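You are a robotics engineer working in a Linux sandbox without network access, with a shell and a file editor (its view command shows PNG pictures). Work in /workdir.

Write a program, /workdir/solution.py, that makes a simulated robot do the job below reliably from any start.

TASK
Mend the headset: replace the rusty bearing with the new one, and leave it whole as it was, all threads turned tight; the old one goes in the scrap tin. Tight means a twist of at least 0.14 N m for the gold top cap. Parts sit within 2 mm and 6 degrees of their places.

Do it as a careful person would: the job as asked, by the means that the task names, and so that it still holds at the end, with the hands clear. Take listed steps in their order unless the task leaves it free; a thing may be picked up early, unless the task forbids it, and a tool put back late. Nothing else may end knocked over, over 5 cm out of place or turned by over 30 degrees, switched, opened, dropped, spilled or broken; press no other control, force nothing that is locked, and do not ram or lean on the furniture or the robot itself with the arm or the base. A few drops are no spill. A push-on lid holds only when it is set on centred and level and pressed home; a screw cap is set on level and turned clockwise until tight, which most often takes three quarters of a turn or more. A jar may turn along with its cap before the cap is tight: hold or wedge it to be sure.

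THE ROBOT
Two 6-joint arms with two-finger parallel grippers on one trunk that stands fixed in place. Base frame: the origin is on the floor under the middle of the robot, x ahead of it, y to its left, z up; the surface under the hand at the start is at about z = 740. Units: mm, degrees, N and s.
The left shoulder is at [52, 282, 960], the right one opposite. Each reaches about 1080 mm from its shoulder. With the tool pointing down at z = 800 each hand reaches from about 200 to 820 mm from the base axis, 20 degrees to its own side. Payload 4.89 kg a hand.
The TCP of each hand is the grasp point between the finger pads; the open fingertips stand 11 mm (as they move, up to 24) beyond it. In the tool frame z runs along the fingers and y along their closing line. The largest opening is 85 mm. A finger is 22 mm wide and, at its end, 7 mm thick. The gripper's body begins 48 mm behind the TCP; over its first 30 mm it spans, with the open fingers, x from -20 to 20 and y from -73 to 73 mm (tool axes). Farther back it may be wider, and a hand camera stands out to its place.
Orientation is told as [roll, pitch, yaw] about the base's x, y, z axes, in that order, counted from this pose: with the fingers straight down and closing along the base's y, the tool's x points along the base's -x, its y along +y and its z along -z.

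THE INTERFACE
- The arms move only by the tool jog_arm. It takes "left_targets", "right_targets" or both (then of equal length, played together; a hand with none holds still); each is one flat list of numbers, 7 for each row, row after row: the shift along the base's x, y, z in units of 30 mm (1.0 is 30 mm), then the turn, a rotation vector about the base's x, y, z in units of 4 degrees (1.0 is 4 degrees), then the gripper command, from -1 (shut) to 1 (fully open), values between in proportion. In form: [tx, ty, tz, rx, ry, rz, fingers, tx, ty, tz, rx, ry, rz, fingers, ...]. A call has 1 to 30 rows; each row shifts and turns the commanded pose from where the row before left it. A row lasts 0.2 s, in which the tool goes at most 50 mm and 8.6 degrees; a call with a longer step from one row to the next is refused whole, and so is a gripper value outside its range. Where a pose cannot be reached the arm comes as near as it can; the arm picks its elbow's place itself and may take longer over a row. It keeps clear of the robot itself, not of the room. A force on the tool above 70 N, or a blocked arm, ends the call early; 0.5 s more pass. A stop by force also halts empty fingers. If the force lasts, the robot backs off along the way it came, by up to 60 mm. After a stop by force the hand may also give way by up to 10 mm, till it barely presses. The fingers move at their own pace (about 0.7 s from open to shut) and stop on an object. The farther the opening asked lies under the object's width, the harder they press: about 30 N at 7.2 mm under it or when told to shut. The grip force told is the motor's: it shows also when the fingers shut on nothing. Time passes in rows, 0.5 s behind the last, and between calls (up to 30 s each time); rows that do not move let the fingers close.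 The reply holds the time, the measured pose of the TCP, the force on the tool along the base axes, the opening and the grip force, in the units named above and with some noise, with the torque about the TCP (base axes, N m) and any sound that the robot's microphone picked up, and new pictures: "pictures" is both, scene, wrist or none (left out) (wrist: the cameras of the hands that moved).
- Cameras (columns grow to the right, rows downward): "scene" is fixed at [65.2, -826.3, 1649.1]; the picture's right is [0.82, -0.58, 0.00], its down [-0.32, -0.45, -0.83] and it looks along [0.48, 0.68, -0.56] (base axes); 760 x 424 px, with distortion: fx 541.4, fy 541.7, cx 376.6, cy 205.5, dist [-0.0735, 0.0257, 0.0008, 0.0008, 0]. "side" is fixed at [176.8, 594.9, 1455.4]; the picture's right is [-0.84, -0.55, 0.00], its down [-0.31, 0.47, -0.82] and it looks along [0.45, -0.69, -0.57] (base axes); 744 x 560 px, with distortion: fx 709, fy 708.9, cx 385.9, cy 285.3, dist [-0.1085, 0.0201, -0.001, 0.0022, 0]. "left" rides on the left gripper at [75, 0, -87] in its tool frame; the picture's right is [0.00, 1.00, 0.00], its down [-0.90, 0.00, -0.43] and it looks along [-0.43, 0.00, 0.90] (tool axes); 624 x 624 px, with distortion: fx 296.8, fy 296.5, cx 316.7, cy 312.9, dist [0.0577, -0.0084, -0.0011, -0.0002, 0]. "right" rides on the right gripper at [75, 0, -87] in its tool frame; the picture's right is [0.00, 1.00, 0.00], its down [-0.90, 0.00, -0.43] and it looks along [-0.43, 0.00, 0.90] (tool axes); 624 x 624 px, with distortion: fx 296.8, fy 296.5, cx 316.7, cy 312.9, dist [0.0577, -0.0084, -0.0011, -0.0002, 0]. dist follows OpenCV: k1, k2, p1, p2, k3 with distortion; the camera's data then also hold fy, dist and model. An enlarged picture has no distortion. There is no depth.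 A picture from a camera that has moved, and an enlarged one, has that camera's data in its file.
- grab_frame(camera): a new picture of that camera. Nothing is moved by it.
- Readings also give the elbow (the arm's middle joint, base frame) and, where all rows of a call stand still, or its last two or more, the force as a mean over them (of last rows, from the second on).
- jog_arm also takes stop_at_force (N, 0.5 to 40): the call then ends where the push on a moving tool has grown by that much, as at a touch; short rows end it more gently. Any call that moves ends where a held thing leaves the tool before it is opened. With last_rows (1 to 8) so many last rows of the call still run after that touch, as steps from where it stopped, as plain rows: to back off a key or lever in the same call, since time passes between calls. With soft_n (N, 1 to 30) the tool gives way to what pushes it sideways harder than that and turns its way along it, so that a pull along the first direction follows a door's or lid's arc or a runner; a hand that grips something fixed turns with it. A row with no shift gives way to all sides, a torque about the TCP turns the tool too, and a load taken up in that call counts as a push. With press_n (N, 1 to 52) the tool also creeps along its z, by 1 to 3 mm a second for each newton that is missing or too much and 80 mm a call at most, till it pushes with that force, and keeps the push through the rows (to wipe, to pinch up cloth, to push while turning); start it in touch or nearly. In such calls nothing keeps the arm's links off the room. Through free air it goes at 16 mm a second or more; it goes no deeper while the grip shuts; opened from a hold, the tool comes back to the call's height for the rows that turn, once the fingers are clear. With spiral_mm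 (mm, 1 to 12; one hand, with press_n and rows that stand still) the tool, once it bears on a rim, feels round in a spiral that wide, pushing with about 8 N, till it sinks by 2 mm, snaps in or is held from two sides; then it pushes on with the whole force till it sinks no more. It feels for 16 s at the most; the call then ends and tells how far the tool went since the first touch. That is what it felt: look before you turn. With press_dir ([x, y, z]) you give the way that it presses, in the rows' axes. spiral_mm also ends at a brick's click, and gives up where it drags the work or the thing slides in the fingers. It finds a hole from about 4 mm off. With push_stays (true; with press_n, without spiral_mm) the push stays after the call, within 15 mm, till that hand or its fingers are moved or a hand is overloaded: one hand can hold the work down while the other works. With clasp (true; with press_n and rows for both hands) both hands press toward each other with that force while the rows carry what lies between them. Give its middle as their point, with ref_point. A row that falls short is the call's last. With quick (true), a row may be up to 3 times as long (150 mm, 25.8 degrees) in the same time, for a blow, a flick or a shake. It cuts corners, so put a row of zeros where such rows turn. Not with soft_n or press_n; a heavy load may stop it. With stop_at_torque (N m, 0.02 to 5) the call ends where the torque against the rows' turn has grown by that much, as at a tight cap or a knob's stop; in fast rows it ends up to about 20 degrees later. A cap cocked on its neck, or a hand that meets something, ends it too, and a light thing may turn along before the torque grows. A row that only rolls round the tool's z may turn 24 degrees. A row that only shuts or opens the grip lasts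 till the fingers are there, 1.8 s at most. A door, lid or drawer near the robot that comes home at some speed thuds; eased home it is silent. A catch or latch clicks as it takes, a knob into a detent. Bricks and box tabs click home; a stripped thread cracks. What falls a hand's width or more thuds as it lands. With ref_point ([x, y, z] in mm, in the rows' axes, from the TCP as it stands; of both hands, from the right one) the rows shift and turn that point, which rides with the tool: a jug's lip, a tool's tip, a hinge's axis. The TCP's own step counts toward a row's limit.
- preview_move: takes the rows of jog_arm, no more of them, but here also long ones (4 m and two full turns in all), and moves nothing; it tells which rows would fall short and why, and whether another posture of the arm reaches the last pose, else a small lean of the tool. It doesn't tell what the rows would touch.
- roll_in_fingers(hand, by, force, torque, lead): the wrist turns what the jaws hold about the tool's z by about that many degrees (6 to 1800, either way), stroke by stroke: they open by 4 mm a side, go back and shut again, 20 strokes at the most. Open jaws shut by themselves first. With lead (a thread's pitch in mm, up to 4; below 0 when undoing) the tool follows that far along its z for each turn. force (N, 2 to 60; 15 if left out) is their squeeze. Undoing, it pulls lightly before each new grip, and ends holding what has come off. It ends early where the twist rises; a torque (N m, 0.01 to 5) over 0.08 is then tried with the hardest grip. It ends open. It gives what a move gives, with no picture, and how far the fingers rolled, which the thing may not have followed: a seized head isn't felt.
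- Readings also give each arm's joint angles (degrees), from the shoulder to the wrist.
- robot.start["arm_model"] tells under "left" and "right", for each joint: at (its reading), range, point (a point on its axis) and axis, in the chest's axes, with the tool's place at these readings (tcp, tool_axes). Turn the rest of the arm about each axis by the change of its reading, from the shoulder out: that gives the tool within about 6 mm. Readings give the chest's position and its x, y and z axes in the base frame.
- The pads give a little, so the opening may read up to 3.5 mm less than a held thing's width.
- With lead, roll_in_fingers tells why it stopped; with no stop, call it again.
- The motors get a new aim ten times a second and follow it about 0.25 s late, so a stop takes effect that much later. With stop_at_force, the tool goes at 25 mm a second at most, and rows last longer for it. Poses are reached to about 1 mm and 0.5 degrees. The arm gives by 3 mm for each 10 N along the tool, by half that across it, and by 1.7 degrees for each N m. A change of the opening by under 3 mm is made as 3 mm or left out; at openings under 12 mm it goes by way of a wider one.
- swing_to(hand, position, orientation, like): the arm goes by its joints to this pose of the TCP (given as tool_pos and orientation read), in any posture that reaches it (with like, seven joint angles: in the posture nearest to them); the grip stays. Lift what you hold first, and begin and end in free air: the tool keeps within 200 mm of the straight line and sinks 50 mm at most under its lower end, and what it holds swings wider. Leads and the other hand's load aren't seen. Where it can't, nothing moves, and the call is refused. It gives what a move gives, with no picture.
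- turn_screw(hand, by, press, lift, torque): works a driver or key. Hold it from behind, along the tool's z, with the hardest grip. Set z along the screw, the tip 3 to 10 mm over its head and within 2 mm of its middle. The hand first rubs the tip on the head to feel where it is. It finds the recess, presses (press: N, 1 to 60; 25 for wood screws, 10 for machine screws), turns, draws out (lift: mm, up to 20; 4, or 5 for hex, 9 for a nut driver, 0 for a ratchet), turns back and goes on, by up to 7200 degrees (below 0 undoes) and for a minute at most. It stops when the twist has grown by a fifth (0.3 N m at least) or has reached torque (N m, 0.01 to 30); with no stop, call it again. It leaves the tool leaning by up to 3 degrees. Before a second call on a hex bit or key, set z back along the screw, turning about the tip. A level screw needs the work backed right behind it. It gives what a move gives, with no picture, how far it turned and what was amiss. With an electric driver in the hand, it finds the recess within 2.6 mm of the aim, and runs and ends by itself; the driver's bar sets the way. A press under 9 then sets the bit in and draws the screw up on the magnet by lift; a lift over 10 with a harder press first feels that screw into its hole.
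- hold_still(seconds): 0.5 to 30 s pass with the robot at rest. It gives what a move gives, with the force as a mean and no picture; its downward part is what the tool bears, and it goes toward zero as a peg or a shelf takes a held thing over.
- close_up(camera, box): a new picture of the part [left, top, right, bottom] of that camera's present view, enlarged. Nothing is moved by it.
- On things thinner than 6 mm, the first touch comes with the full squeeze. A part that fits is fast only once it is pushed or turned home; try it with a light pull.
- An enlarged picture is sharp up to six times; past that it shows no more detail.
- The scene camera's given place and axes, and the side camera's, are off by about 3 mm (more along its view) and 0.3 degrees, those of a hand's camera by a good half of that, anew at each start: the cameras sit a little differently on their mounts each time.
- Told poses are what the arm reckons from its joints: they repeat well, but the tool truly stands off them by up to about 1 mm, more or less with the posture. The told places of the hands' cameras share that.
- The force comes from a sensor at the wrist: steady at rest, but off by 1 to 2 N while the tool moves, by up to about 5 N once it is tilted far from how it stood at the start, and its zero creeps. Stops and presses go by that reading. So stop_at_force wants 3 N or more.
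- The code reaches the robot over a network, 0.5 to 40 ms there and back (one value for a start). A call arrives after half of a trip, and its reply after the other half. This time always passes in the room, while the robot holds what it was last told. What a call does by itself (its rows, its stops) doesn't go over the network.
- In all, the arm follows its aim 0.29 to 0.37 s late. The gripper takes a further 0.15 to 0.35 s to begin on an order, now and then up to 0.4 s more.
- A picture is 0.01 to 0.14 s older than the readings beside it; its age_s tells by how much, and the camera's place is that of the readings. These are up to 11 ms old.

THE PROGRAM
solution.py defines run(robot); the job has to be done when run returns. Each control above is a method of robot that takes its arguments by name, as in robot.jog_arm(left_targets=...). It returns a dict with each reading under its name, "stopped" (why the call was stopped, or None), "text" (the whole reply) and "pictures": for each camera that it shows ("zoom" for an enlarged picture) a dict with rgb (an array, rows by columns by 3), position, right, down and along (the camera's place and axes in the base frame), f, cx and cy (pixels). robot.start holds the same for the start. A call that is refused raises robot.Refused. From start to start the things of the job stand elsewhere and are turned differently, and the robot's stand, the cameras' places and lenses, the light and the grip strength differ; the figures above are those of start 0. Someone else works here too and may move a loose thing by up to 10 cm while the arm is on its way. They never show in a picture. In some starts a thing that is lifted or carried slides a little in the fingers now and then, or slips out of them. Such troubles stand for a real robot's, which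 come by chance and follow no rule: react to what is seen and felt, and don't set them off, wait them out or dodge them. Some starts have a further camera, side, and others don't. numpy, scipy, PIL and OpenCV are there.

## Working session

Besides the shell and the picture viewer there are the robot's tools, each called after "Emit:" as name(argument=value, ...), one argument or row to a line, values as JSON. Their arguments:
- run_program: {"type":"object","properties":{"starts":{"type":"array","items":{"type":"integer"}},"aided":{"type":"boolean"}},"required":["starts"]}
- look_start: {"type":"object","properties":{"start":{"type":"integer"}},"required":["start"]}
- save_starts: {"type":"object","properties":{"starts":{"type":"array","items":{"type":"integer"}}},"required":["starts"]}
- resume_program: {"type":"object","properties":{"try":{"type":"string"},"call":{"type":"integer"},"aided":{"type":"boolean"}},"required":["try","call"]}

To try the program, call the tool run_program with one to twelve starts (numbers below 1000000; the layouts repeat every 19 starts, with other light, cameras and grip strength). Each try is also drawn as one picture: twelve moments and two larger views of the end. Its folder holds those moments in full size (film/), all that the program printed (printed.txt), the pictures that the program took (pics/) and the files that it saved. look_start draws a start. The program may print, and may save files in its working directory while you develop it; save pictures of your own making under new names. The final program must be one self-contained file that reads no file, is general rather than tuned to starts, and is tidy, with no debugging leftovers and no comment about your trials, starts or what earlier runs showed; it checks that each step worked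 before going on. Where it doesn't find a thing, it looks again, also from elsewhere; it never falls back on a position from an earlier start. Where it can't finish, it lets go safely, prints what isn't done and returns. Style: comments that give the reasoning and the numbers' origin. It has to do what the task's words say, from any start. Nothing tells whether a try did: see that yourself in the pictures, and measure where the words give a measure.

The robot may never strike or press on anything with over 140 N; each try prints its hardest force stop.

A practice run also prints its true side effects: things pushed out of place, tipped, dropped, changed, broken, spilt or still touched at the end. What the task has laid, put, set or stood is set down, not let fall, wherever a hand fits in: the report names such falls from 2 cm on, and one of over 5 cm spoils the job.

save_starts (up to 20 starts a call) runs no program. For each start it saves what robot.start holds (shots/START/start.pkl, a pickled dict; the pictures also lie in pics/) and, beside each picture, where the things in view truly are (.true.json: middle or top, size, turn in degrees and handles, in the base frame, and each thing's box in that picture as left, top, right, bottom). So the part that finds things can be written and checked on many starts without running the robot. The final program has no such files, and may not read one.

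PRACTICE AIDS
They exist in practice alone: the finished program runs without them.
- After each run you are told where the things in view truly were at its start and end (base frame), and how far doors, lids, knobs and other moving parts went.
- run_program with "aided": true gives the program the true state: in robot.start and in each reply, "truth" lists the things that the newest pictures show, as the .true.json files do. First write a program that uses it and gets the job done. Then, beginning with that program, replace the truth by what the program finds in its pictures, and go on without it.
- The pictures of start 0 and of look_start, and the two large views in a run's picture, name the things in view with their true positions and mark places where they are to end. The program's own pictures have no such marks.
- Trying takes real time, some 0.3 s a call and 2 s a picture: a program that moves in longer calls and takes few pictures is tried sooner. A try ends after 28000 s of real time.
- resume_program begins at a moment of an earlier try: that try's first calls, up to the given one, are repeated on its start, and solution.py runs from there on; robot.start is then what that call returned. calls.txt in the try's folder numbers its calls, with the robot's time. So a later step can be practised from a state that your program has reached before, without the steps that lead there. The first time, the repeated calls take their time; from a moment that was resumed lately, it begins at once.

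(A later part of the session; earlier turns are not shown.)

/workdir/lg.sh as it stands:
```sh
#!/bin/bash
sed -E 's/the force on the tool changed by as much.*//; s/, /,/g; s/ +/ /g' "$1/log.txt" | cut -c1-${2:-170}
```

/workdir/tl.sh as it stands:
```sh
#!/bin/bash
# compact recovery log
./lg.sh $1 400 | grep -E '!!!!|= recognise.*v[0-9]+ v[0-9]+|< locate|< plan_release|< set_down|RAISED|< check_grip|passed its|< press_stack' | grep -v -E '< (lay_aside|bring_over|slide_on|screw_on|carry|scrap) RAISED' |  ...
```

```bash
cd /workdir && ./tl.sh runs/021_start35 1115 | head -70; echo ======; ./tl.sh runs/021_start36 210 | head -120
```

```text
1121.9 c692 check_grip True v195 a0.97 g[ 5.9 0. -22.1] yaw13.5 tilt132.6> TRUE [ 833. -203. 790.] yaw23.0 tilt180
1121.9 c692 !!!! HELD False TRUE [ 833. -203. 790.] yaw23.0 tilt180
1121.9 c692 plan_release <[ 784. -206.4 772.1] yaw-0.1 tilt50.0> 
1128.6 c693 set_down RAISED Slipped()
1166.6 c707 press_stack 173.64 
1174.9 c717 = recognise (<[ 844. -204.6 746. ] yaw5.3 tilt180.0> 0.83) v201 v202 TRUE [ 845. -205. 746.] yaw190.0 tilt180
1186.2 c721 locate <[ 844.4 -206. 746. ] yaw10.5 tilt180.0> v203 a0.85 TRUE [ 845. -205. 746.] yaw190.0 tilt180
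1194.3 c727 check_grip True v204 a0.96 g[ 5.6 0. -22.6] yaw4.4 tilt133.5> TRUE [ 846. -205. 791.] yaw190.0 tilt180
1194.3 c727 !!!! HELD False TRUE [ 846. -205. 791.] yaw190.0 tilt180
1194.3 c727 plan_release <[ 783.8 -206.4 772.7] yaw-0.1 tilt50.0> 
1209.4 c733 set_down True 
1209.4 c733 !!!! FAILED the did not get there in 12 attempts
1214.7 c736 locate <[605.3 139. 749.8] yaw-0.7 tilt0.2> v205 a1.00 TRUE [605. 139. 750.] yaw64.0 tilt0
1222.4 c742 check_grip True v206 a1.00 g[ 0. 0. -20.] yaw-15.7 tilt0.2> TRUE [605. 139. 795.] yaw64.0 tilt0
1227.9 c745 !!!! TOSSED 
1237.1 c755 = recognise (<[614.9 171.8 750. ] yaw-2.5 tilt180.0> 0.99) v211 v212 TRUE [614. 172. 754.] yaw75.0 tilt163
1259.1 c767 = recognise (<[615. 172.2 750. ] yaw-0.7 tilt180.0> 1.00) v217 v218 TRUE [614. 172. 754.] yaw75.0 tilt163
1280.7 c778 = recognise (<[615.1 171.9 750. ] yaw-0.7 tilt180.0> 1.00) v223 v224 TRUE [614. 172. 754.] yaw75.0 tilt163
1301.3 c789 = recognise (<[614.9 172.3 750. ] yaw-0.2 tilt180.0> 1.00) v229 v230 TRUE [614. 172. 754.] yaw75.0 tilt163
1322.3 c800 = recognise (<[615.2 172.3 750. ] yaw19.0 tilt180.0> 0.99) v235 v236 TRUE [614. 172. 754.] yaw75.0 tilt163
1328.0 c802 locate <[614.9 172.2 750. ] yaw21.9 tilt180.0> v237 a0.98 TRUE [614. 172. 754.] yaw75.0 tilt163
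1344.5 c809 check_grip False v238 a0.08 g[ 6.9 -0. -17.4] yaw23.0 tilt120.0> TRUE [615. 172. 799.] yaw75.0 tilt162
1344.5 c809 !!!! HELD False TRUE [615. 172. 799.] yaw75.0 tilt162
1344.5 c809 plan_release <[573.7 -51.3 762.2] yaw59.9 tilt50.0> 
1359.8 c815 set_down True 
1368.5 c822 = recognise (<[588. -34.4 757.3] yaw-28.5 tilt90.0> 0.86) v241 v242 TRUE [584. -41. 757.] yaw243.0 tilt90
1379.0 c825 locate <[587.1 -35.1 757.3] yaw-27.3 tilt90.0> v243 a0.94 TRUE [584. -41. 757.] yaw243.0 tilt90
1387.2 c831 check_grip True v244 a0.93 g[ -2.8 0. -16.4] yaw89.9 tilt33.3> TRUE [583. -41. 802.] yaw243.0 tilt90
1387.2 c831 !!!! HELD False TRUE [583. -41. 802.] yaw243.0 tilt90
1387.2 c831 plan_release <[576.1 -37.7 765. ] yaw14.9 tilt33.3> 
1401.0 c837 set_down True 
1406.1 c840 locate <[579.2 -35.3 750.4] yaw104.3 tilt0.1> v245 a1.00 TRUE [582. -35. 750.] yaw38.0 tilt180
1413.7 c846 check_grip True v246 a1.00 g[ 3. 0. -27.7] yaw104.4 tilt1.0> TRUE [582. -35. 795.] yaw38.0 tilt180
1413.7 c846 !!!! HELD False TRUE [582. -35. 795.] yaw38.0 tilt180
1413.7 c846 plan_release <[579.6 -36.7 777.5] yaw14.9 tilt0.0> 
1424.1 c851 set_down True 
1428.1 c854 locate <[583.2 -36.1 743.4] yaw119.4 tilt0.9> v247 a1.00 TRUE [583. -36. 750.] yaw53.0 tilt180
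1435.8 c860 check_grip True v248 a0.99 g[ -0.3 0. -24.1] yaw119.4 tilt0.3> TRUE [583. -36. 795.] yaw53.0 tilt180
1435.8 c860 !!!! HELD True TRUE [583. -36. 795.] yaw53.0 tilt180
1435.8 c860 plan_release <[582.8 -35.9 773.8] yaw14.9 tilt0.0> 
1445.7 c865 set_down True 
1450.7 c868 locate <[710. 188.7 747.1] yaw-0.8 tilt0.5> v249 a0.96 TRUE [709. 189. 747.] yaw0.0 tilt0
1459.1 c874 check_grip True v250 a0.99 g[ -0.3 0. -17.7] yaw-0.6 tilt0.6> TRUE [709. 189. 792.] yaw0.0 tilt0
1466.0 c877 !!!! TOSSED 
1478.8 c891 = recognise (<[552.7 85.4 747.8] yaw16.7 tilt0.0> 0.63) v259 v260 TRUE [552. 85. 747.] yaw-42.0 tilt0
1489.9 c901 = recognise (<[552.7 85.4 747.8] yaw14.6 tilt0.0> 0.63) v266 v267 TRUE [552. 85. 747.] yaw-42.0 tilt0
1499.2 c909 = recognise (<[553.2 85.5 745. ] yaw14.4 tilt6.1> 0.64) v271 v272 TRUE [552. 85. 747.] yaw-42.0 tilt0
1520.6 c928 = recognise (<[553.3 85.6 745.1] yaw4.5 tilt6.1> 0.64) v285 v286 TRUE [552. 85. 747.] yaw-42.0 tilt0
1532.0 c938 = recognise (<[552.9 85.1 747.8] yaw9.3 tilt0.0> 0.61) v292 v293 TRUE [552. 85. 747.] yaw-42.0 tilt0
1539.3 c942 = recognise (<[1002.9 310.3 766.1] yaw8.5 tilt12.4> 0.89) v294 v295 TRUE [552. 85. 747.] yaw-42.0 tilt0
1545.7 c945 locate <[1001.9 310.7 766.1] yaw7.6 tilt12.4> v296 a0.92 TRUE [552. 85. 747.] yaw-42.0 tilt0
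1552.5 c949 pick_up RAISED Slipped()
1562.2 c959 = recognise (<[1003.8 310.9 765.3] yaw33.5 tilt12.2> 0.88) v299 v300 TRUE [552. 85. 747.] yaw-42.0 tilt0
1568.6 c962 locate <[1003. 310.8 765.3] yaw32.7 tilt12.2> v301 a0.92 TRUE [552. 85. 747.] yaw-42.0 tilt0
1575.3 c966 pick_up RAISED Slipped()
1586.1 c976 = recognise (<[1002.7 310.4 766.3] yaw12.4 tilt12.5> 0.89) v304 v305 TRUE [552. 85. 747.] yaw-42.0 tilt0
1591.5 c979 locate <[1002.1 310.8 766.3] yaw46.2 tilt12.5> v306 a0.92 TRUE [552. 85. 747.] yaw-42.0 tilt0
1600.9 c983 pick_up RAISED Slipped()
1611.2 c993 = recognise (<[1003.6 311.1 765. ] yaw4.9 tilt11.4> 0.89) v309 v310 TRUE [552. 85. 747.] yaw-42.0 tilt0
1617.1 c996 locate <[1002.6 310.8 765. ] yaw5.5 tilt11.4> v311 a0.92 TRUE [552. 85. 747.] yaw-42.0 tilt0
1623.3 c1000 pick_up RAISED Slipped()
1632.8 c1010 = recognise (<[1002.9 311. 765.9] yaw16.4 tilt11.9> 0.89) v314 v315 TRUE [552. 85. 747.] yaw-42.0 tilt0
1637.4 c1013 locate <[1001.7 311.2 765.9] yaw16.5 tilt11.9> v316 a0.92 TRUE [552. 85. 747.] yaw-42.0 tilt0
1644.0 c1017 pick_up RAISED Slipped()
1653.8 c1027 = recognise (<[1002.6 311.2 765.7] yaw13.8 tilt11.9> 0.89) v319 v320 TRUE [552. 85. 747.] yaw-42.0 tilt0
1658.8 c1030 locate <[1001.8 311.3 765.7] yaw13.5 tilt11.9> v321 a0.91 TRUE [552. 85. 747.] yaw-42.0 tilt0
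1664.9 c1034 pick_up RAISED Slipped()
1674.2 c1044 = recognise (<[1003.6 311. 764.7] yaw22.0 tilt11.6> 0.89) v324 v325 TRUE [552. 85. 747.] yaw-42.0 tilt0
1679.6 c1047 locate <[1002.8 310.6 764.7] yaw21.4 tilt11.6> v326 a0.92 TRUE [552. 85. 747.] yaw-42.0 tilt0
1685.6 c1051 pick_up RAISED Slipped()
======
 217.0 c135 set_down True 
 221.5 c138 locate <[624.1 448.7 759.3] yaw0.9 tilt1.2> v21 a0.97 TRUE mid [591. 448. 760.] yaw1.0 tilt0
 230.5 c144 check_grip True v22 a0.98 g[-0.2 0. -9.6] yaw-0.7 tilt0.4> TRUE mid [591. 448. 804.] yaw0.0 tilt0
 236.7 c147 !!!! TOSSED stem
 245.3 c155 = recognise stem (<[581.5 452.9 760. ] yaw-11.4 tilt0.0> 0.99) v26 v27 TRUE mid [549. 459. 760.] yaw-11.0 tilt0
 252.4 c158 locate <[580.6 452.7 760. ] yaw-11.3 tilt0.0> v28 a0.96 TRUE mid [549. 459. 760.] yaw-11.0 tilt0
 260.6 c164 check_grip True v29 a0.94 g[-0.3 0. -8.9] yaw-0.1 tilt1.2> TRUE mid [549. 459. 805.] yaw-12.0 tilt0
 260.6 c164 !!!! HELD stem True TRUE mid [549. 459. 805.] yaw-12.0 tilt0
 260.6 c164 plan_release <[624.6 448.5 769.2] yaw0.3 tilt0.0> 
 270.4 c169 set_down True 
 275.1 c172 locate <[555.1 258.4 745.5] yaw-1.0 tilt0.7> v30 a0.98 TRUE [555. 258. 746.] yaw0.0 tilt0
 283.7 c178 check_grip True v31 a0.97 g[ -0.5 -0. -17.5] yaw-1.3 tilt0.0> TRUE [555. 258. 791.] yaw0.0 tilt0
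 290.4 c181 !!!! TOSSED 
 297.3 c188 = recognise (<[649.8 544.9 745.7] yaw0.4 tilt0.0> 0.94) v34 v35 TRUE [648. 545. 746.] yaw32.0 tilt0
 302.2 c191 locate <[648.5 545.5 745.7] yaw0.5 tilt0.0> v36 a0.96 TRUE [648. 545. 746.] yaw32.0 tilt0
 310.7 c197 check_grip True v37 a0.97 g[ -0.6 -0. -17.4] yaw0.4 tilt0.8> TRUE [648. 546. 791.] yaw32.0 tilt1
 310.7 c197 !!!! HELD True TRUE [648. 546. 791.] yaw32.0 tilt1
 310.7 c197 plan_release <[555.6 258.5 763.3] yaw0.3 tilt0.0> 
 321.7 c202 set_down True 
 325.9 c205 locate <[565.4 372.4 749.2] yaw4.3 tilt1.0> v38 a1.00 TRUE [565. 373. 750.] yaw38.0 tilt0
 334.3 c211 check_grip True v39 a1.00 g[ -1.1 -0. -20.2] yaw4.2 tilt1.4> TRUE [565. 372. 794.] yaw38.0 tilt1
 341.4 c214 !!!! TOSSED 
 349.7 c222 = recognise (<[647.2 571. 749.7] yaw15.6 tilt180.0> 1.00) v43 v44 TRUE [646. 571. 741.] yaw-16.0 tilt0
 359.1 c225 locate <[645.7 572.8 749.7] yaw17.2 tilt180.0> v45 a0.99 TRUE [646. 571. 741.] yaw-16.0 tilt0
 367.4 c231 check_grip False v46 a0.47 g[ 8.1 0. -18.6] yaw-107.1 tilt119.7> TRUE [646. 571. 794.] yaw-18.0 tilt5
 367.4 c231 !!!! HELD False TRUE [646. 571. 794.] yaw-18.0 tilt5
 367.4 c231 plan_release <[619.7 572.6 762.1] yaw0.3 tilt50.0> 
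 381.2 c236 set_down True 
 388.3 c244 = recognise (<[615.7 568.5 749.7] yaw22.5 tilt180.0> 0.67) v50 v51 TRUE [614. 568. 750.] yaw138.0 tilt180
 397.4 c252 = recognise (<[615.9 568.3 749.7] yaw18.6 tilt180.0> 0.66) v55 v56 TRUE [614. 568. 750.] yaw138.0 tilt180
 404.0 c256 = recognise (<[800. 732.6 749.7] yaw23.0 tilt0.0> 0.60) v57 v58 TRUE [614. 568. 750.] yaw138.0 tilt180
 412.8 c264 = recognise (<[615.3 568.1 749.7] yaw29.5 tilt180.0> 0.66) v62 v63 TRUE [614. 568. 750.] yaw138.0 tilt180
 418.7 c268 = recognise (<[800.2 732.1 749.7] yaw4.5 tilt0.0> 0.59) v64 v65 TRUE [614. 568. 750.] yaw138.0 tilt180
 428.0 c275 = recognise (<[615.7 568.7 749.7] yaw7.5 tilt180.0> 0.66) v68 v69 TRUE [614. 568. 750.] yaw138.0 tilt180
 436.6 c282 = recognise (<[801.8 732.6 749.3] yaw-103.1 tilt29.0> 0.61) v72 v73 TRUE [614. 568. 750.] yaw138.0 tilt180
 445.3 c290 = recognise (<[615.7 568.2 749.7] yaw25.1 tilt180.0> 0.66) v77 v78 TRUE [614. 568. 750.] yaw138.0 tilt180
 453.9 c298 = recognise (<[615.7 568.7 749.7] yaw9.4 tilt180.0> 0.66) v82 v83 TRUE [614. 568. 750.] yaw138.0 tilt180
 461.1 c302 = recognise (<[801.2 732.9 741.2] yaw12.6 tilt0.0> 0.61) v84 v85 TRUE [614. 568. 750.] yaw138.0 tilt180
 470.9 c310 = recognise (<[615.7 568.1 749.7] yaw13.3 tilt180.0> 0.66) v89 v90 TRUE [614. 568. 750.] yaw138.0 tilt180
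 478.9 c314 = recognise (<[800.3 731.6 749.7] yaw-1.9 tilt0.0> 0.58) v91 v92 TRUE [614. 568. 750.] yaw138.0 tilt180
 489.3 c321 = recognise (<[616. 568.4 749.7] yaw11.3 tilt180.0> 0.66) v95 v96 TRUE [614. 568. 750.] yaw138.0 tilt180
 501.0 c329 = recognise (<[801.3 732.2 749.3] yaw-108.1 tilt29.0> 0.61) v100 v101 TRUE [614. 568. 750.] yaw138.0 tilt180
 507.4 c333 = recognise (<[1052.4 499.8 761.2] yaw164.6 tilt59.5> 0.44) v102 v103 TRUE [614. 568. 750.] yaw138.0 tilt180
 521.0 c341 = recognise (<[616.3 568.8 749.7] yaw9.6 tilt180.0> 0.67) v107 v108 TRUE [614. 568. 750.] yaw138.0 tilt180
 531.1 c349 = recognise (<[615.7 568.3 749.7] yaw9.6 tilt180.0> 0.66) v112 v113 TRUE [614. 568. 750.] yaw138.0 tilt180
 537.5 c353 = recognise (<[799.7 733.1 749.7] yaw3.9 tilt0.0> 0.61) v114 v115 TRUE [614. 568. 750.] yaw138.0 tilt180
 547.0 c361 = recognise (<[615.5 568.2 749.7] yaw17.7 tilt180.0> 0.67) v119 v120 TRUE [614. 568. 750.] yaw138.0 tilt180
 553.5 c365 = recognise (<[801.8 732.5 749.3] yaw-64.1 tilt29.0> 0.59) v121 v122 TRUE [614. 568. 750.] yaw138.0 tilt180
 566.0 c372 = recognise (<[615.9 568.6 749.7] yaw-19.0 tilt180.0> 0.66) v125 v126 TRUE [614. 568. 750.] yaw138.0 tilt180
 575.7 c379 = recognise (<[801.8 732.4 749.3] yaw-103.5 tilt29.0> 0.62) v129 v130 TRUE [614. 568. 750.] yaw138.0 tilt180
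 575.7 c379 find RAISED Failure('the is nowhere to be seen')
 575.7 c379 locate RAISED Failure('the is nowhere to be seen')
 575.7 c379 pick_up RAISED Failure('the is nowhere to be seen')
 575.7 c379 !!!! FAILED the is nowhere to be seen
 585.2 c382 locate <[624.7 298.2 746.5] yaw-2.1 tilt1.0> v131 a0.96 TRUE [624. 299. 747.] yaw0.0 tilt0
 593.9 c388 check_grip True v132 a0.99 g[ -1.2 0. -18. ] yaw-2.0 tilt0.9> TRUE [623. 299. 792.] yaw0.0 tilt0
 600.2 c391 !!!! TOSSED 
 606.0 c398 = recognise (<[660.2 601.9 747.5] yaw4.2 tilt0.0> 0.62) v135 v136 TRUE [658. 601. 747.] yaw20.0 tilt0
 616.1 c405 = recognise (<[660.6 601.7 747.5] yaw16.0 tilt0.0> 0.61) v139 v140 TRUE [658. 601. 747.] yaw20.0 tilt0
 626.8 c412 = recognise (<[660.5 601.2 747.5] yaw14.9 tilt0.0> 0.61) v143 v144 TRUE [658. 601. 747.] yaw20.0 tilt0
 635.9 c419 = recognise (<[660.1 601.9 747.5] yaw4.3 tilt0.0> 0.62) v147 v148 TRUE [658. 601. 747.] yaw20.0 tilt0
 643.7 c426 = recognise (<[660. 602. 747.5] yaw11.7 tilt0.0> 0.62) v151 v152 TRUE [658. 601. 747.] yaw20.0 tilt0
 653.8 c436 = recognise (<[660.5 601.9 747.5] yaw4.4 tilt0.0> 0.62) v158 v159 TRUE [658. 601. 747.] yaw20.0 tilt0
 665.5 c445 = recognise (<[660.5 601.5 747.5] yaw14.0 tilt0.0> 0.62) v164 v165 TRUE [658. 601. 747.] yaw20.0 tilt0
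 675.2 c454 = recognise (<[660.1 601.7 747.5] yaw0.7 tilt0.0> 0.62) v170 v171 TRUE [658. 601. 747.] yaw20.0 tilt0
 681.1 c458 = recognise (<[955.5 660.1 763.3] yaw6.3 tilt13.4> 0.87) v172 v173 TRUE [658. 601. 747.] yaw20.0 tilt0
 686.7 c461 locate <[954.2 659.7 763.3] yaw5.8 tilt13.4> v174 a0.92 TRUE [658. 601. 747.] yaw20.0 tilt0
 693.6 c465 pick_up RAISED Slipped()
 703.2 c475 = recognise (<[956.1 660.7 760.8] yaw64.5 tilt12.8> 0.87) v177 v178 TRUE [658. 601. 747.] yaw20.0 tilt0
 708.7 c478 locate <[955.6 660.7 760.8] yaw125.3 tilt12.8> v179 a0.91 TRUE [658. 601. 747.] yaw20.0 tilt0
 719.0 c482 pick_up RAISED Slipped()
 730.2 c492 = recognise (<[955.7 660.5 763.5] yaw2.6 tilt13.2> 0.88) v182 v183 TRUE [658. 601. 747.] yaw20.0 tilt0
 735.5 c495 locate <[954.3 660.1 763.5] yaw-0.1 tilt13.2> v184 a0.92 TRUE [658. 601. 747.] yaw20.0 tilt0
 742.1 c499 pick_up RAISED Slipped()
 754.3 c509 = recognise (<[955.2 660. 764.6] yaw19.5 tilt13.4> 0.88) v187 v188 TRUE [658. 601. 747.] yaw20.0 tilt0
 760.4 c512 locate <[953.2 659.7 764.6] yaw63.4 tilt13.4> v189 a0.92 TRUE [658. 601. 747.] yaw20.0 tilt0
 770.1 c516 pick_up RAISED Slipped()
 780.9 c526 = recognise (<[954. 661. 764.1] yaw53.4 tilt13.1> 0.88) v192 v193 TRUE [658. 601. 747.] yaw20.0 tilt0
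 786.2 c529 locate <[952.5 660.6 764.1] yaw108.6 tilt13.1> v194 a0.91 TRUE [658. 601. 747.] yaw20.0 tilt0
 796.5 c533 pick_up RAISED Slipped()
 807.6 c543 = recognise (<[954.6 660.7 763.3] yaw34.2 tilt12.6> 0.87) v197 v198 TRUE [658. 601. 747.] yaw20.0 tilt0
 812.9 c546 locate <[953. 660.1 763.3] yaw33.4 tilt12.6> v199 a0.92 TRUE [658. 601. 747.] yaw20.0 tilt0
 820.0 c550 pick_up RAISED Slipped()
 830.4 c560 = recognise (<[954.8 660.2 762.7] yaw46.2 tilt12.8> 0.87) v202 v203 TRUE [658. 601. 747.] yaw20.0 tilt0
 836.8 c563 locate <[954.1 659.8 762.7] yaw43.7 tilt12.8> v204 a0.91 TRUE [658. 601. 747.] yaw20.0 tilt0
 843.8 c567 pick_up RAISED Slipped()
 853.7 c577 = recognise (<[954.7 660.3 762.7] yaw35.6 tilt12.8> 0.87) v207 v208 TRUE [658. 601. 747.] yaw20.0 tilt0
 858.4 c580 locate <[953.4 660.4 762.7] yaw91.8 tilt12.8> v209 a0.92 TRUE [658. 601. 747.] yaw20.0 tilt0
 868.5 c584 pick_up RAISED Slipped()
 879.4 c594 = recognise (<[955. 660.9 762.3] yaw57.6 tilt12.5> 0.87) v212 v213 TRUE [658. 601. 747.] yaw20.0 tilt0
 885.1 c597 locate <[954.1 660.6 762.3] yaw56.1 tilt12.5> v214 a0.91 TRUE [658. 601. 747.] yaw20.0 tilt0
 892.0 c601 pick_up RAISED Slipped()
 901.7 c611 = recognise (<[954.5 660.6 763.1] yaw26.2 tilt12.8> 0.88) v217 v218 TRUE [658. 601. 747.] yaw20.0 tilt0
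 907.0 c614 locate <[953.4 660.6 763.1] yaw82.1 tilt12.8> v219 a0.92 TRUE [658. 601. 747.] yaw20.0 tilt0
 917.2 c618 pick_up RAISED Slipped()
 928.6 c628 = recognise (<[953.9 660.3 765.6] yaw16.7 tilt13.2> 0.89) v222 v223 TRUE [658. 601. 747.] yaw20.0 tilt0
 934.1 c631 locate <[951.1 659.7 765.6] yaw67.5 tilt13.2> v224 a0.91 TRUE [658. 601. 747.] yaw20.0 tilt0
 944.2 c635 pick_up RAISED Slipped()
 955.8 c645 = recognise (<[954.4 661. 763.5] yaw34.6 tilt12.8> 0.88) v227 v228 TRUE [658. 601. 747.] yaw20.0 tilt0
 961.0 c648 locate <[952.9 660.7 763.5] yaw90.8 tilt12.8> v229 a0.91 TRUE [658. 601. 747.] yaw20.0 tilt0
 971.1 c652 pick_up RAISED Slipped()
 975.1 c655 !!!! FAILED the did not get there in 12 attempts
 981.7 c658 locate <[658.9 209. 743.3] yaw2.3 tilt2.5> v230 a0.98 TRUE [659. 209. 744.] yaw0.0 tilt0
 990.5 c664 check_grip True v231 a0.96 g[ -0.2 0. -21. ] yaw2.2 tilt0.6> TRUE [658. 209. 789.] yaw0.0 tilt0
 994.8 c665 . l 17 [607.6,334.2,843.1] [-5.7,47.6,12.0] F [-2.5,1.4,-1.1] Tz 0.25 w 41.2 j6 2.2 STOP stopped in row 17 (left hand): the force on the t
 994.8 c665 !!!! FAILED the arm met something on its way
1010.9 c679 = recognise (<[739.3 262.6 761.3] yaw0.6 tilt0.0> 0.93) v235 v236 TRUE [738. 263. 762.] yaw0.0 tilt0
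1015.0 c681 locate <[738.5 262.8 761.3] yaw-0.1 tilt0.0> v237 a0.95 TRUE [738. 263. 762.] yaw0.0 tilt0
1023.6 c687 check_grip True v238 a0.95 g[ -0.2 0. -13.2] yaw-0.1 tilt0.4> TRUE [738. 263. 807.] yaw0.0 tilt0
1029.3 c690 !!!! TOSSED 
1035.6 c698 = recognise (<[641.8 176.1 744. ] yaw15.6 tilt0.0> 0.85) v242 v243 TRUE [640. 177. 744.] yaw-22.0 tilt0
1040.9 c701 locate <[640.7 176.8 744. ] yaw15.4 tilt0.0> v244 a0.96 TRUE [640. 177. 744.] yaw-22.0 tilt0
1049.6 c707 check_grip True v245 a0.96 g[ -0.5 0. -19.4] yaw15.4 tilt0.6> TRUE [640. 177. 789.] yaw-22.0 tilt0
1049.6 c707 !!!! HELD True TRUE [640. 177. 789.] yaw-22.0 tilt0
1049.6 c707 plan_release <[609.8 334.7 763.5] yaw0.3 tilt0.0> 
1060.0 c712 set_down True 
1063.7 c715 locate <[625.4 448.9 759. ] yaw0.1 tilt1.3> v246 a0.97 TRUE mid [593. 449. 760.] yaw0.0 tilt0
1072.5 c721 check_grip True v247 a0.95 g[-1.2 0. -7.4] yaw-0.5 tilt0.2> TRUE mid [593. 449. 805.] yaw0.0 tilt1
1078.8 c724 !!!! TOSSED stem
1088.4 c732 = recognise stem (<[681. 428.9 760. ] yaw6.4 tilt0.0> 0.99) v251 v252 TRUE mid [648. 426. 760.] yaw6.0 tilt0
```

```bash
cd /workdir && diff main_v2.py main.py | head -420
```

```text
15a16
> from scipy.ndimage import binary_erosion, binary_fill_holes
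117a119
>     gap: float = 0.8     # and how far they stay over the bench
128a131
>     steel: np.ndarray = None  # points on bare steel that tell which way up it lies
146,147c149,150
<            9.7, 184.4, Hold(3.2 * UP, 34, 5.8), ((0, 9.7), (29, 9.3), (180, 9.7), (90, 17)),
<            Shape('gold', [discs((17, -1.2), (17, 7.7), (14.5, 9.7))], [discs((3, -1.2), (3, -9.7))]))
---
>            9.7, 184.4, Hold(3.2 * UP, 34, 5.8, 3.5), ((0, 9.7), (0, 1.2), (29, 9.3), (180, 9.7), (90, 17)),
>            steel=discs((1, -9.7)))
153c156,157
<             20, 163, Hold(0 * UP, 36.5, 15), ((0, 20), (90, 19)))
---
>             20, 163, Hold(0 * UP, 36.5, 15), ((0, 20), (180, 20), (90, 19)),
>             steel=box(np.arange(18, 25), (-10, -11, -12), (-11, 11)))   # bolt heads, on one side of the lug only
155d158
< BOLT_HEADS = box(np.arange(17, 27), np.arange(-14, -7), (11,))   # beside the lug, on one side only
167a171
> PEGS = 35                              # the top of the peg boards' pegs, on which a fallen part may lie
173c177
< TIGHT, TIGHT_AIM = 0.14, 0.24          # N m: what is asked, and with room for the sensor's error
---
> TIGHT, TIGHT_AIM = 0.14, 0.195         # N m: what is asked, and with room for the sensor's error
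280,282c284
<         if colour == 'tin':   # its lettering, and whatever lies in it, belong to it
<             cv2.drawContours(mask, cv2.findContours(mask, cv2.RETR_EXTERNAL, cv2.CHAIN_APPROX_SIMPLE)[0], -1, 1, -1)
<         return (mask if colour == 'seal' else cv2.medianBlur(mask, 5)) * self.clear
---
>         return (mask if colour in ('seal', 'steel') else cv2.medianBlur(mask, 5)) * self.clear
300c302,304
<         return [p for p in cells[peaks][np.argsort(-score[peaks])] if apart(p, near) < within]
---
>         places = [np.average(cells, (0, 1), 1e-9 + plan * (np.linalg.norm(cells - peak, axis=2) < 1.3 * shape.radius))
>                   for peak in cells[peaks][np.argsort(-score[peaks])]]
>         return [place for place in places if apart(place, near) < within]
318a323,324
>         if not shape.bore:   # holes in the mask are glare, lettering, contents or the stem's bores
>             self.seen[binary_erosion(binary_fill_holes(self.seen > 0.25), iterations=2)] = 1
338,339c344,345
<     def agreement(self, pose):
<         """Overlap of outline and mask, from 0 to 1; it falls off once half of the outline is hidden."""
---
>     def overlap(self, pose):
>         """Twice the cells that outline and mask share, and the cells of both. A half hidden outline counts against."""
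342c348
<         return 2 * (drawn & seen).sum() / max(drawn.sum() + seen.sum(), (outside < 0).sum(), 1)
---
>         return 2 * (drawn & seen).sum(), max(drawn.sum() + seen.sum(), (outside < 0).sum(), 1)
345,346c351,352
< def fit(view, shape, pose, free, frame=LEVEL):
<     """Move a shape onto its mask by damped least squares, from blurred to sharp; returns (pose, agreement).
---
> def fit(views, shape, pose, free, frame=LEVEL):
>     """Move a shape onto its masks by damped least squares, from blurred to sharp.
348a355
>     Returns the pose and how well outlines and masks agree, from 0 to 1.
350c357
<     window = Window(view, shape, pose)
---
>     windows = [Window(view, shape, pose) for view in views]
356a364,366
>     def misfit(at):
>         return np.concatenate([window.misfit(at, blur) for window in windows])
> 
359,360c369,370
<             misfit = window.misfit(pose, blur)
<             slopes = np.array([window.misfit(moved(0.2 * way), blur) - misfit for way in ways]) / 0.2
---
>             error = misfit(pose)
>             slopes = np.array([misfit(moved(0.2 * way)) - error for way in ways]) / 0.2
362c372
<             step = -np.linalg.solve(normal + (1e-3 * blur * normal.trace() + 1e-6) * np.eye(len(ways)), slopes @ misfit)
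---
>             step = -np.linalg.solve(normal + (1e-3 * blur * normal.trace() + 1e-6) * np.eye(len(ways)), slopes @ error)
366c376,380
<     return pose, window.agreement(pose)
---
>     return pose, np.divide(*np.sum([window.overlap(pose) for window in windows], axis=0))
> 
> 
> def best(fits):
>     return max(fits, key=lambda found: found[1])
369,370c383,409
< def best_fit(view, shape, poses, free):
<     return max((fit(view, shape, pose, free) for pose in poses), key=lambda found: found[1])
---
> def recognise(part, views, place, bench):
>     """The pose of a part that lies about here, and the agreement: each way it can rest is tried."""
>     def settle(start, height):
>         shape = part.shown(start)
>         pose, agreement = fit(views, shape, start, 'xyzc')
>         lift = pose.place[2] - bench - height
>         if not 3 < lift < PEGS:   # on the bench, whose height is known better than the camera can tell
>             pose, agreement = fit(views, shape, pose.at_height(bench + height + PEGS * (lift > 3)), 'xyc')
>         if len(views) > 1:
>             propped, better = fit(views, shape, pose, 'xyzabc')
>             if better - 0.03 > agreement and -3 < propped.place[2] - bench - height < PEGS:
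>                 pose, agreement = propped, better - 0.03
>         steel = [] if part.steel is None else [point for point in pose.apply(part.steel) if point[2] > pose.place[2] + 4]
>         if steel:
>             agreement += np.clip(np.mean([view.share('steel', np.array(steel)) for view in views]) - 0.1, -0.1, 0.1) / 4
>         return pose, agreement
> 
>     fits = []
>     for tilt, height in part.rests:
>         attitudes = [turn(yaw) * turn(tilt, AHEAD) for yaw in range(0, 360, 15)]
>         shape = part.shown(Pose(place, attitudes[0]))
>         starts = [Pose(place - attitude.apply(shape.middle), attitude) for attitude in attitudes]
>         window = Window(views[0], shape, starts[0])
>         first = np.argmin([np.square(window.misfit(start, 3)).sum() for start in starts])
>         # A blurred outline tells its direction but hardly one end from the other.
>         fits += [settle(starts[first - back], height) for back in ((0, 12) if tilt % 180 or part is STEM else (0,))]
>     return best(fits)
493c532,534
<         self.open_to(0)
---
>         self.load, self.fingers = None, -1
>         if self.rest(1):   # a jolt has halted the fingers
>             self.rest(3)
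533c574
<         self.tumbled = set()  # parts that have slipped, and so may lie any way up
---
>         self.unsure = set()   # loose parts that have fallen or toppled since they were seen
638c679
<                 cap, agreement = fit(view, CAP.shape, Pose(place), 'xy')
---
>                 cap, agreement = fit([view], CAP.shape, Pose(place), 'xy')
664c705
<         cap, _ = fit(view, CAP.shape, self.seated(CAP), 'xy')
---
>         cap, _ = fit([view], CAP.shape, self.seated(CAP), 'xy')
666,667c707,708
<         stem, agreement = best_fit(view, STEM.shape, [Pose(self.seated(STEM).place, turn(yaw))
<                                                       for yaw in range(0, 360, 30)], 'c')
---
>         stem, agreement = best(fit([view], STEM.shape, Pose(self.seated(STEM).place, turn(yaw)), 'c')
>                                for yaw in range(0, 360, 30))
690,691c731,732
<         tin, agreement = best_fit(view, TIN, [Pose(np.r_[place[:2], self.bench], turn(yaw))
<                                               for yaw in range(0, 180, 45)], 'xyc')
---
>         tin, agreement = best(fit([view], TIN, Pose(np.r_[place[:2], self.bench], turn(yaw)), 'xyc')
>                               for yaw in range(0, 180, 45))
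702,737c743,753
<     def recognise(self, part, place):
<         """The pose of a part that lies about here, and the agreement: each way it can rest is tried."""
<         view = self.arm.look_at(place, part.shape.radius + 25, self.known_bodies(but=part))
<         fits = []
<         for tilt, height in part.rests:
<             for yaw in range(0, 360, 45) if tilt % 180 or part is STEM else (0,):
<                 attitude = turn(yaw) * turn(tilt, AHEAD)
<                 shape = part.shown(Pose(place, attitude))
<                 pose, agreement = fit(view, shape, Pose(place - attitude.apply(shape.middle), attitude), 'xyzc')
<                 if abs(pose.place[2] - self.bench - height) < 3:   # on the bench, whose height is known better
<                     pose, agreement = fit(view, shape, pose.at_height(self.bench + height), 'xyc')
<                 fits.append((agreement - 0.02 * (tilt > 0), pose))
<         agreement, pose = max(fits, key=lambda found: found[0])
<         propped, better = fit(view, part.shown(pose), pose, 'xyzabc')
<         if better > agreement + 0.05:
<             pose, agreement = propped, better
<         # Nothing lies in the bench, nor higher than the pegs unless it is on top of the headset.
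<         height = pose.apply(part.shape.points)[:, 2].min() - self.bench
<         return pose, agreement * (-6 < height < 45 or apart(pose.place, self.foot) < 25)
< 
<     def tell_stem_side(self, pose):
<         """Both sides of the stem have the same outline: only its bolts' heads tell which is up."""
<         camera = self.arm.mount.place * (1, 1, 0)
<         self.travel(Pose(np.r_[pose.apply(70 * AHEAD)[:2], self.bench + 230] - camera))
<         view = self.arm.look_at(pose.apply(21 * AHEAD), 30)
<         upright, flipped = (view.share('steel', pose.apply(BOLT_HEADS * (1, side, 1))) for side in (1, -1))
<         return pose * Pose((0, 0, 0), turn(180 * (flipped > upright), AHEAD))
< 
<     def search(self, part, near):
<         """Poses at which the part may lie. Like parts of other jobs stand farther off, so near comes first."""
<         for within, needed in ((220, RECOGNISED), (450, 0.85)):
<             for view in self.stations(near):
<                 for place in view.patches(part.shape, np.r_[near[:2], self.bench + 2 * part.half], within)[:4]:
<                     pose, agreement = self.recognise(part, place)
<                     if agreement > needed:
<                         yield pose
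---
>     def glance(self, part, place):
>         return self.arm.look_at(place, part.shape.radius + 25, self.known_bodies(but=part))
> 
>     def examine(self, part, place):
>         """Recognise a part in two views from above, which gives its height. Neither looks past the headset."""
>         views, camera = [], self.arm.mount.place
>         for side in (-70, 70):
>             eye = place + turn(direction(place - self.foot) + side).apply(60 * AHEAD)
>             self.travel(Pose(eye - camera).at_height(self.bench + 235))
>             views.append(self.glance(part, place))
>         return recognise(part, views, place, self.bench)
740,741c756,766
<         for pose in self.search(part, near):
<             return pose
---
>         """Search the bench for a part. Like parts of other jobs stand farther off, so near comes first."""
>         for within, needed in ((220, 0.8), (450, 0.85), (220, RECOGNISED)):
>             for view in self.stations(near):
>                 places = view.patches(part.shape, np.r_[near[:2], self.bench + 2 * part.half], within)[:4]
>                 hints = [recognise(part, [self.glance(part, place)], place, self.bench) for place in places]
>                 for hint, agreement in sorted(hints, key=lambda found: -found[1]):
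>                     if agreement > needed - 0.15:
>                         pose, agreement = self.examine(part, hint.apply(part.shape.middle))
>                         if agreement > needed:
>                             self.unsure.discard(part)
>                             return pose
745,763c770,784
<         """Hover over a loose part and return its pose, checked from close by."""
<         def guesses():
<             yield last_seen
<             yield from self.search(part, last_seen.place)
< 
<         last_seen = self.loose.pop(part)
<         for guess in guesses():
<             for _ in range(3):
<                 hand, opening, _ = self.plan_grasp(part, guess)
<                 self.arm.open_to(opening)
<                 self.travel(hand.shifted(HOVER * hand.axis))
<                 pose, agreement = self.recognise(part, guess.apply(part.shape.middle))
<                 if agreement < RECOGNISED:
<                     break
<                 if np.linalg.norm(pose.place - guess.place) < 6:
<                     unsure = part is STEM and part in self.tumbled and pose.tilt < 45
<                     return self.tell_stem_side(pose) if unsure else pose
<                 guess = pose
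<         raise Failure(f'the {part.name} is nowhere to be seen')
---
>         """Hover over a loose part and return its pose; if it no longer lies as it did, search for it."""
>         pose = self.loose.pop(part)
>         for searches in range(ATTEMPTS):
>             if searches or part in self.unsure:
>                 pose = self.find(part, pose.place)
>                 searches += 1
>             hand, opening, _ = self.plan_grasp(part, pose)
>             self.arm.open_to(opening)
>             self.travel(hand.shifted(HOVER * hand.axis))
>             views, shape = [self.glance(part, pose.apply(part.shape.middle))], part.shown(pose)
>             seen, agreement = fit(views, shape, pose, 'xyc')
>             toppled = not searches and fit(views, shape, seen, 'xyzabc')[1] > agreement + 0.03
>             if agreement > RECOGNISED - 0.1 * (searches > 0) and apart(seen.place, pose.place) < 8 and not toppled:
>                 return seen
>         raise Failure(f'the {part.name} does not stay where it was seen')
778c799
<             cap, agreement = fit(arm.look_at(self.seated(CAP).place, 50), CAP.shape, self.seated(CAP), 'xyz')
---
>             cap, agreement = fit([arm.look_at(self.seated(CAP).place, 50)], CAP.shape, self.seated(CAP), 'xyz')
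830c851
<                 tips[2] = max(tips[2], self.bench + 0.8 + 11 * slope)   # a finger is 22 mm wide
---
>                 tips[2] = max(tips[2], self.bench + hold.gap + 11 * slope)   # a finger is 22 mm wide
862c883,885
<             arm.move(self.on_axis(self.stack_top + 6, part.width))
---
>             arm.move(self.on_axis(self.stack_top + 10, part.width))
>             if arm.move(self.on_axis(max(part.seat + part.bite, TUBE_TOP + 3), part.width), step=5, stop_at_force=8):
>                 raise Slipped
865,866c888
<                 if not arm.feel_down(self.on_axis(TUBE_TOP, arm.opening).place[2], 5) or self.tip_height() > TUBE_TOP + 1.5:
<                     raise Failure(f'the fingers do not get round the {part.name}')
---
>                 arm.feel_down(self.on_axis(TUBE_TOP, arm.opening).place[2], 5)
868,869d889
<             else:
<                 arm.move(self.on_axis(part.seat + part.bite, part.width))
874,875c894,895
<         if arm.shift(rise * UP, step=12):
<             raise Failure(f'the {part.name} sticks on the steerer')
---
>         if arm.shift(rise * UP, step=5, stop_at_force=20):   # it has jammed, or the fingers hold the steerer
>             raise Slipped
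882c902
<         pose, agreement = fit(view, part.shown(held), held, 'xzbc' if part is STEM else 'xzb', hand.attitude)
---
>         pose, agreement = fit([view], part.shown(held), held, 'xzbc' if part is STEM else 'xzb', hand.attitude)
912a933,934
>         if self.loose[part].tilt > 10:
>             self.unsure.add(part)
1015c1037
<         pose, agreement = best_fit(view, STEM.shape, [stem * Pose((0, 0, 0), turn(by)) for by in (0, -25, 25)], 'c')
---
>         pose, agreement = best(fit([view], STEM.shape, stem * Pose((0, 0, 0), turn(by)), 'c') for by in (0, -25, 25))
1086c1108
<         return abs(twist) > TIGHT + 0.04
---
>         return abs(twist) > TIGHT + 0.03
1124d1145
<         self.tumbled.add(part)
1131c1152
<         if apart(place, self.foot) < 100 and place[2] > self.bench + TUBE_TOP:
---
>         if place[2] > self.bench + TUBE_TOP:
1138c1159,1160
<         self.loose[part] = self.find(part, place)
---
>         self.loose[part] = Pose(place)
>         self.unsure.add(part)
```

```bash
cd /workdir && python3 ov.py runs/021_start36 4 330 135 136 134 50 51 49 172 173
```

```text
(no output)
```

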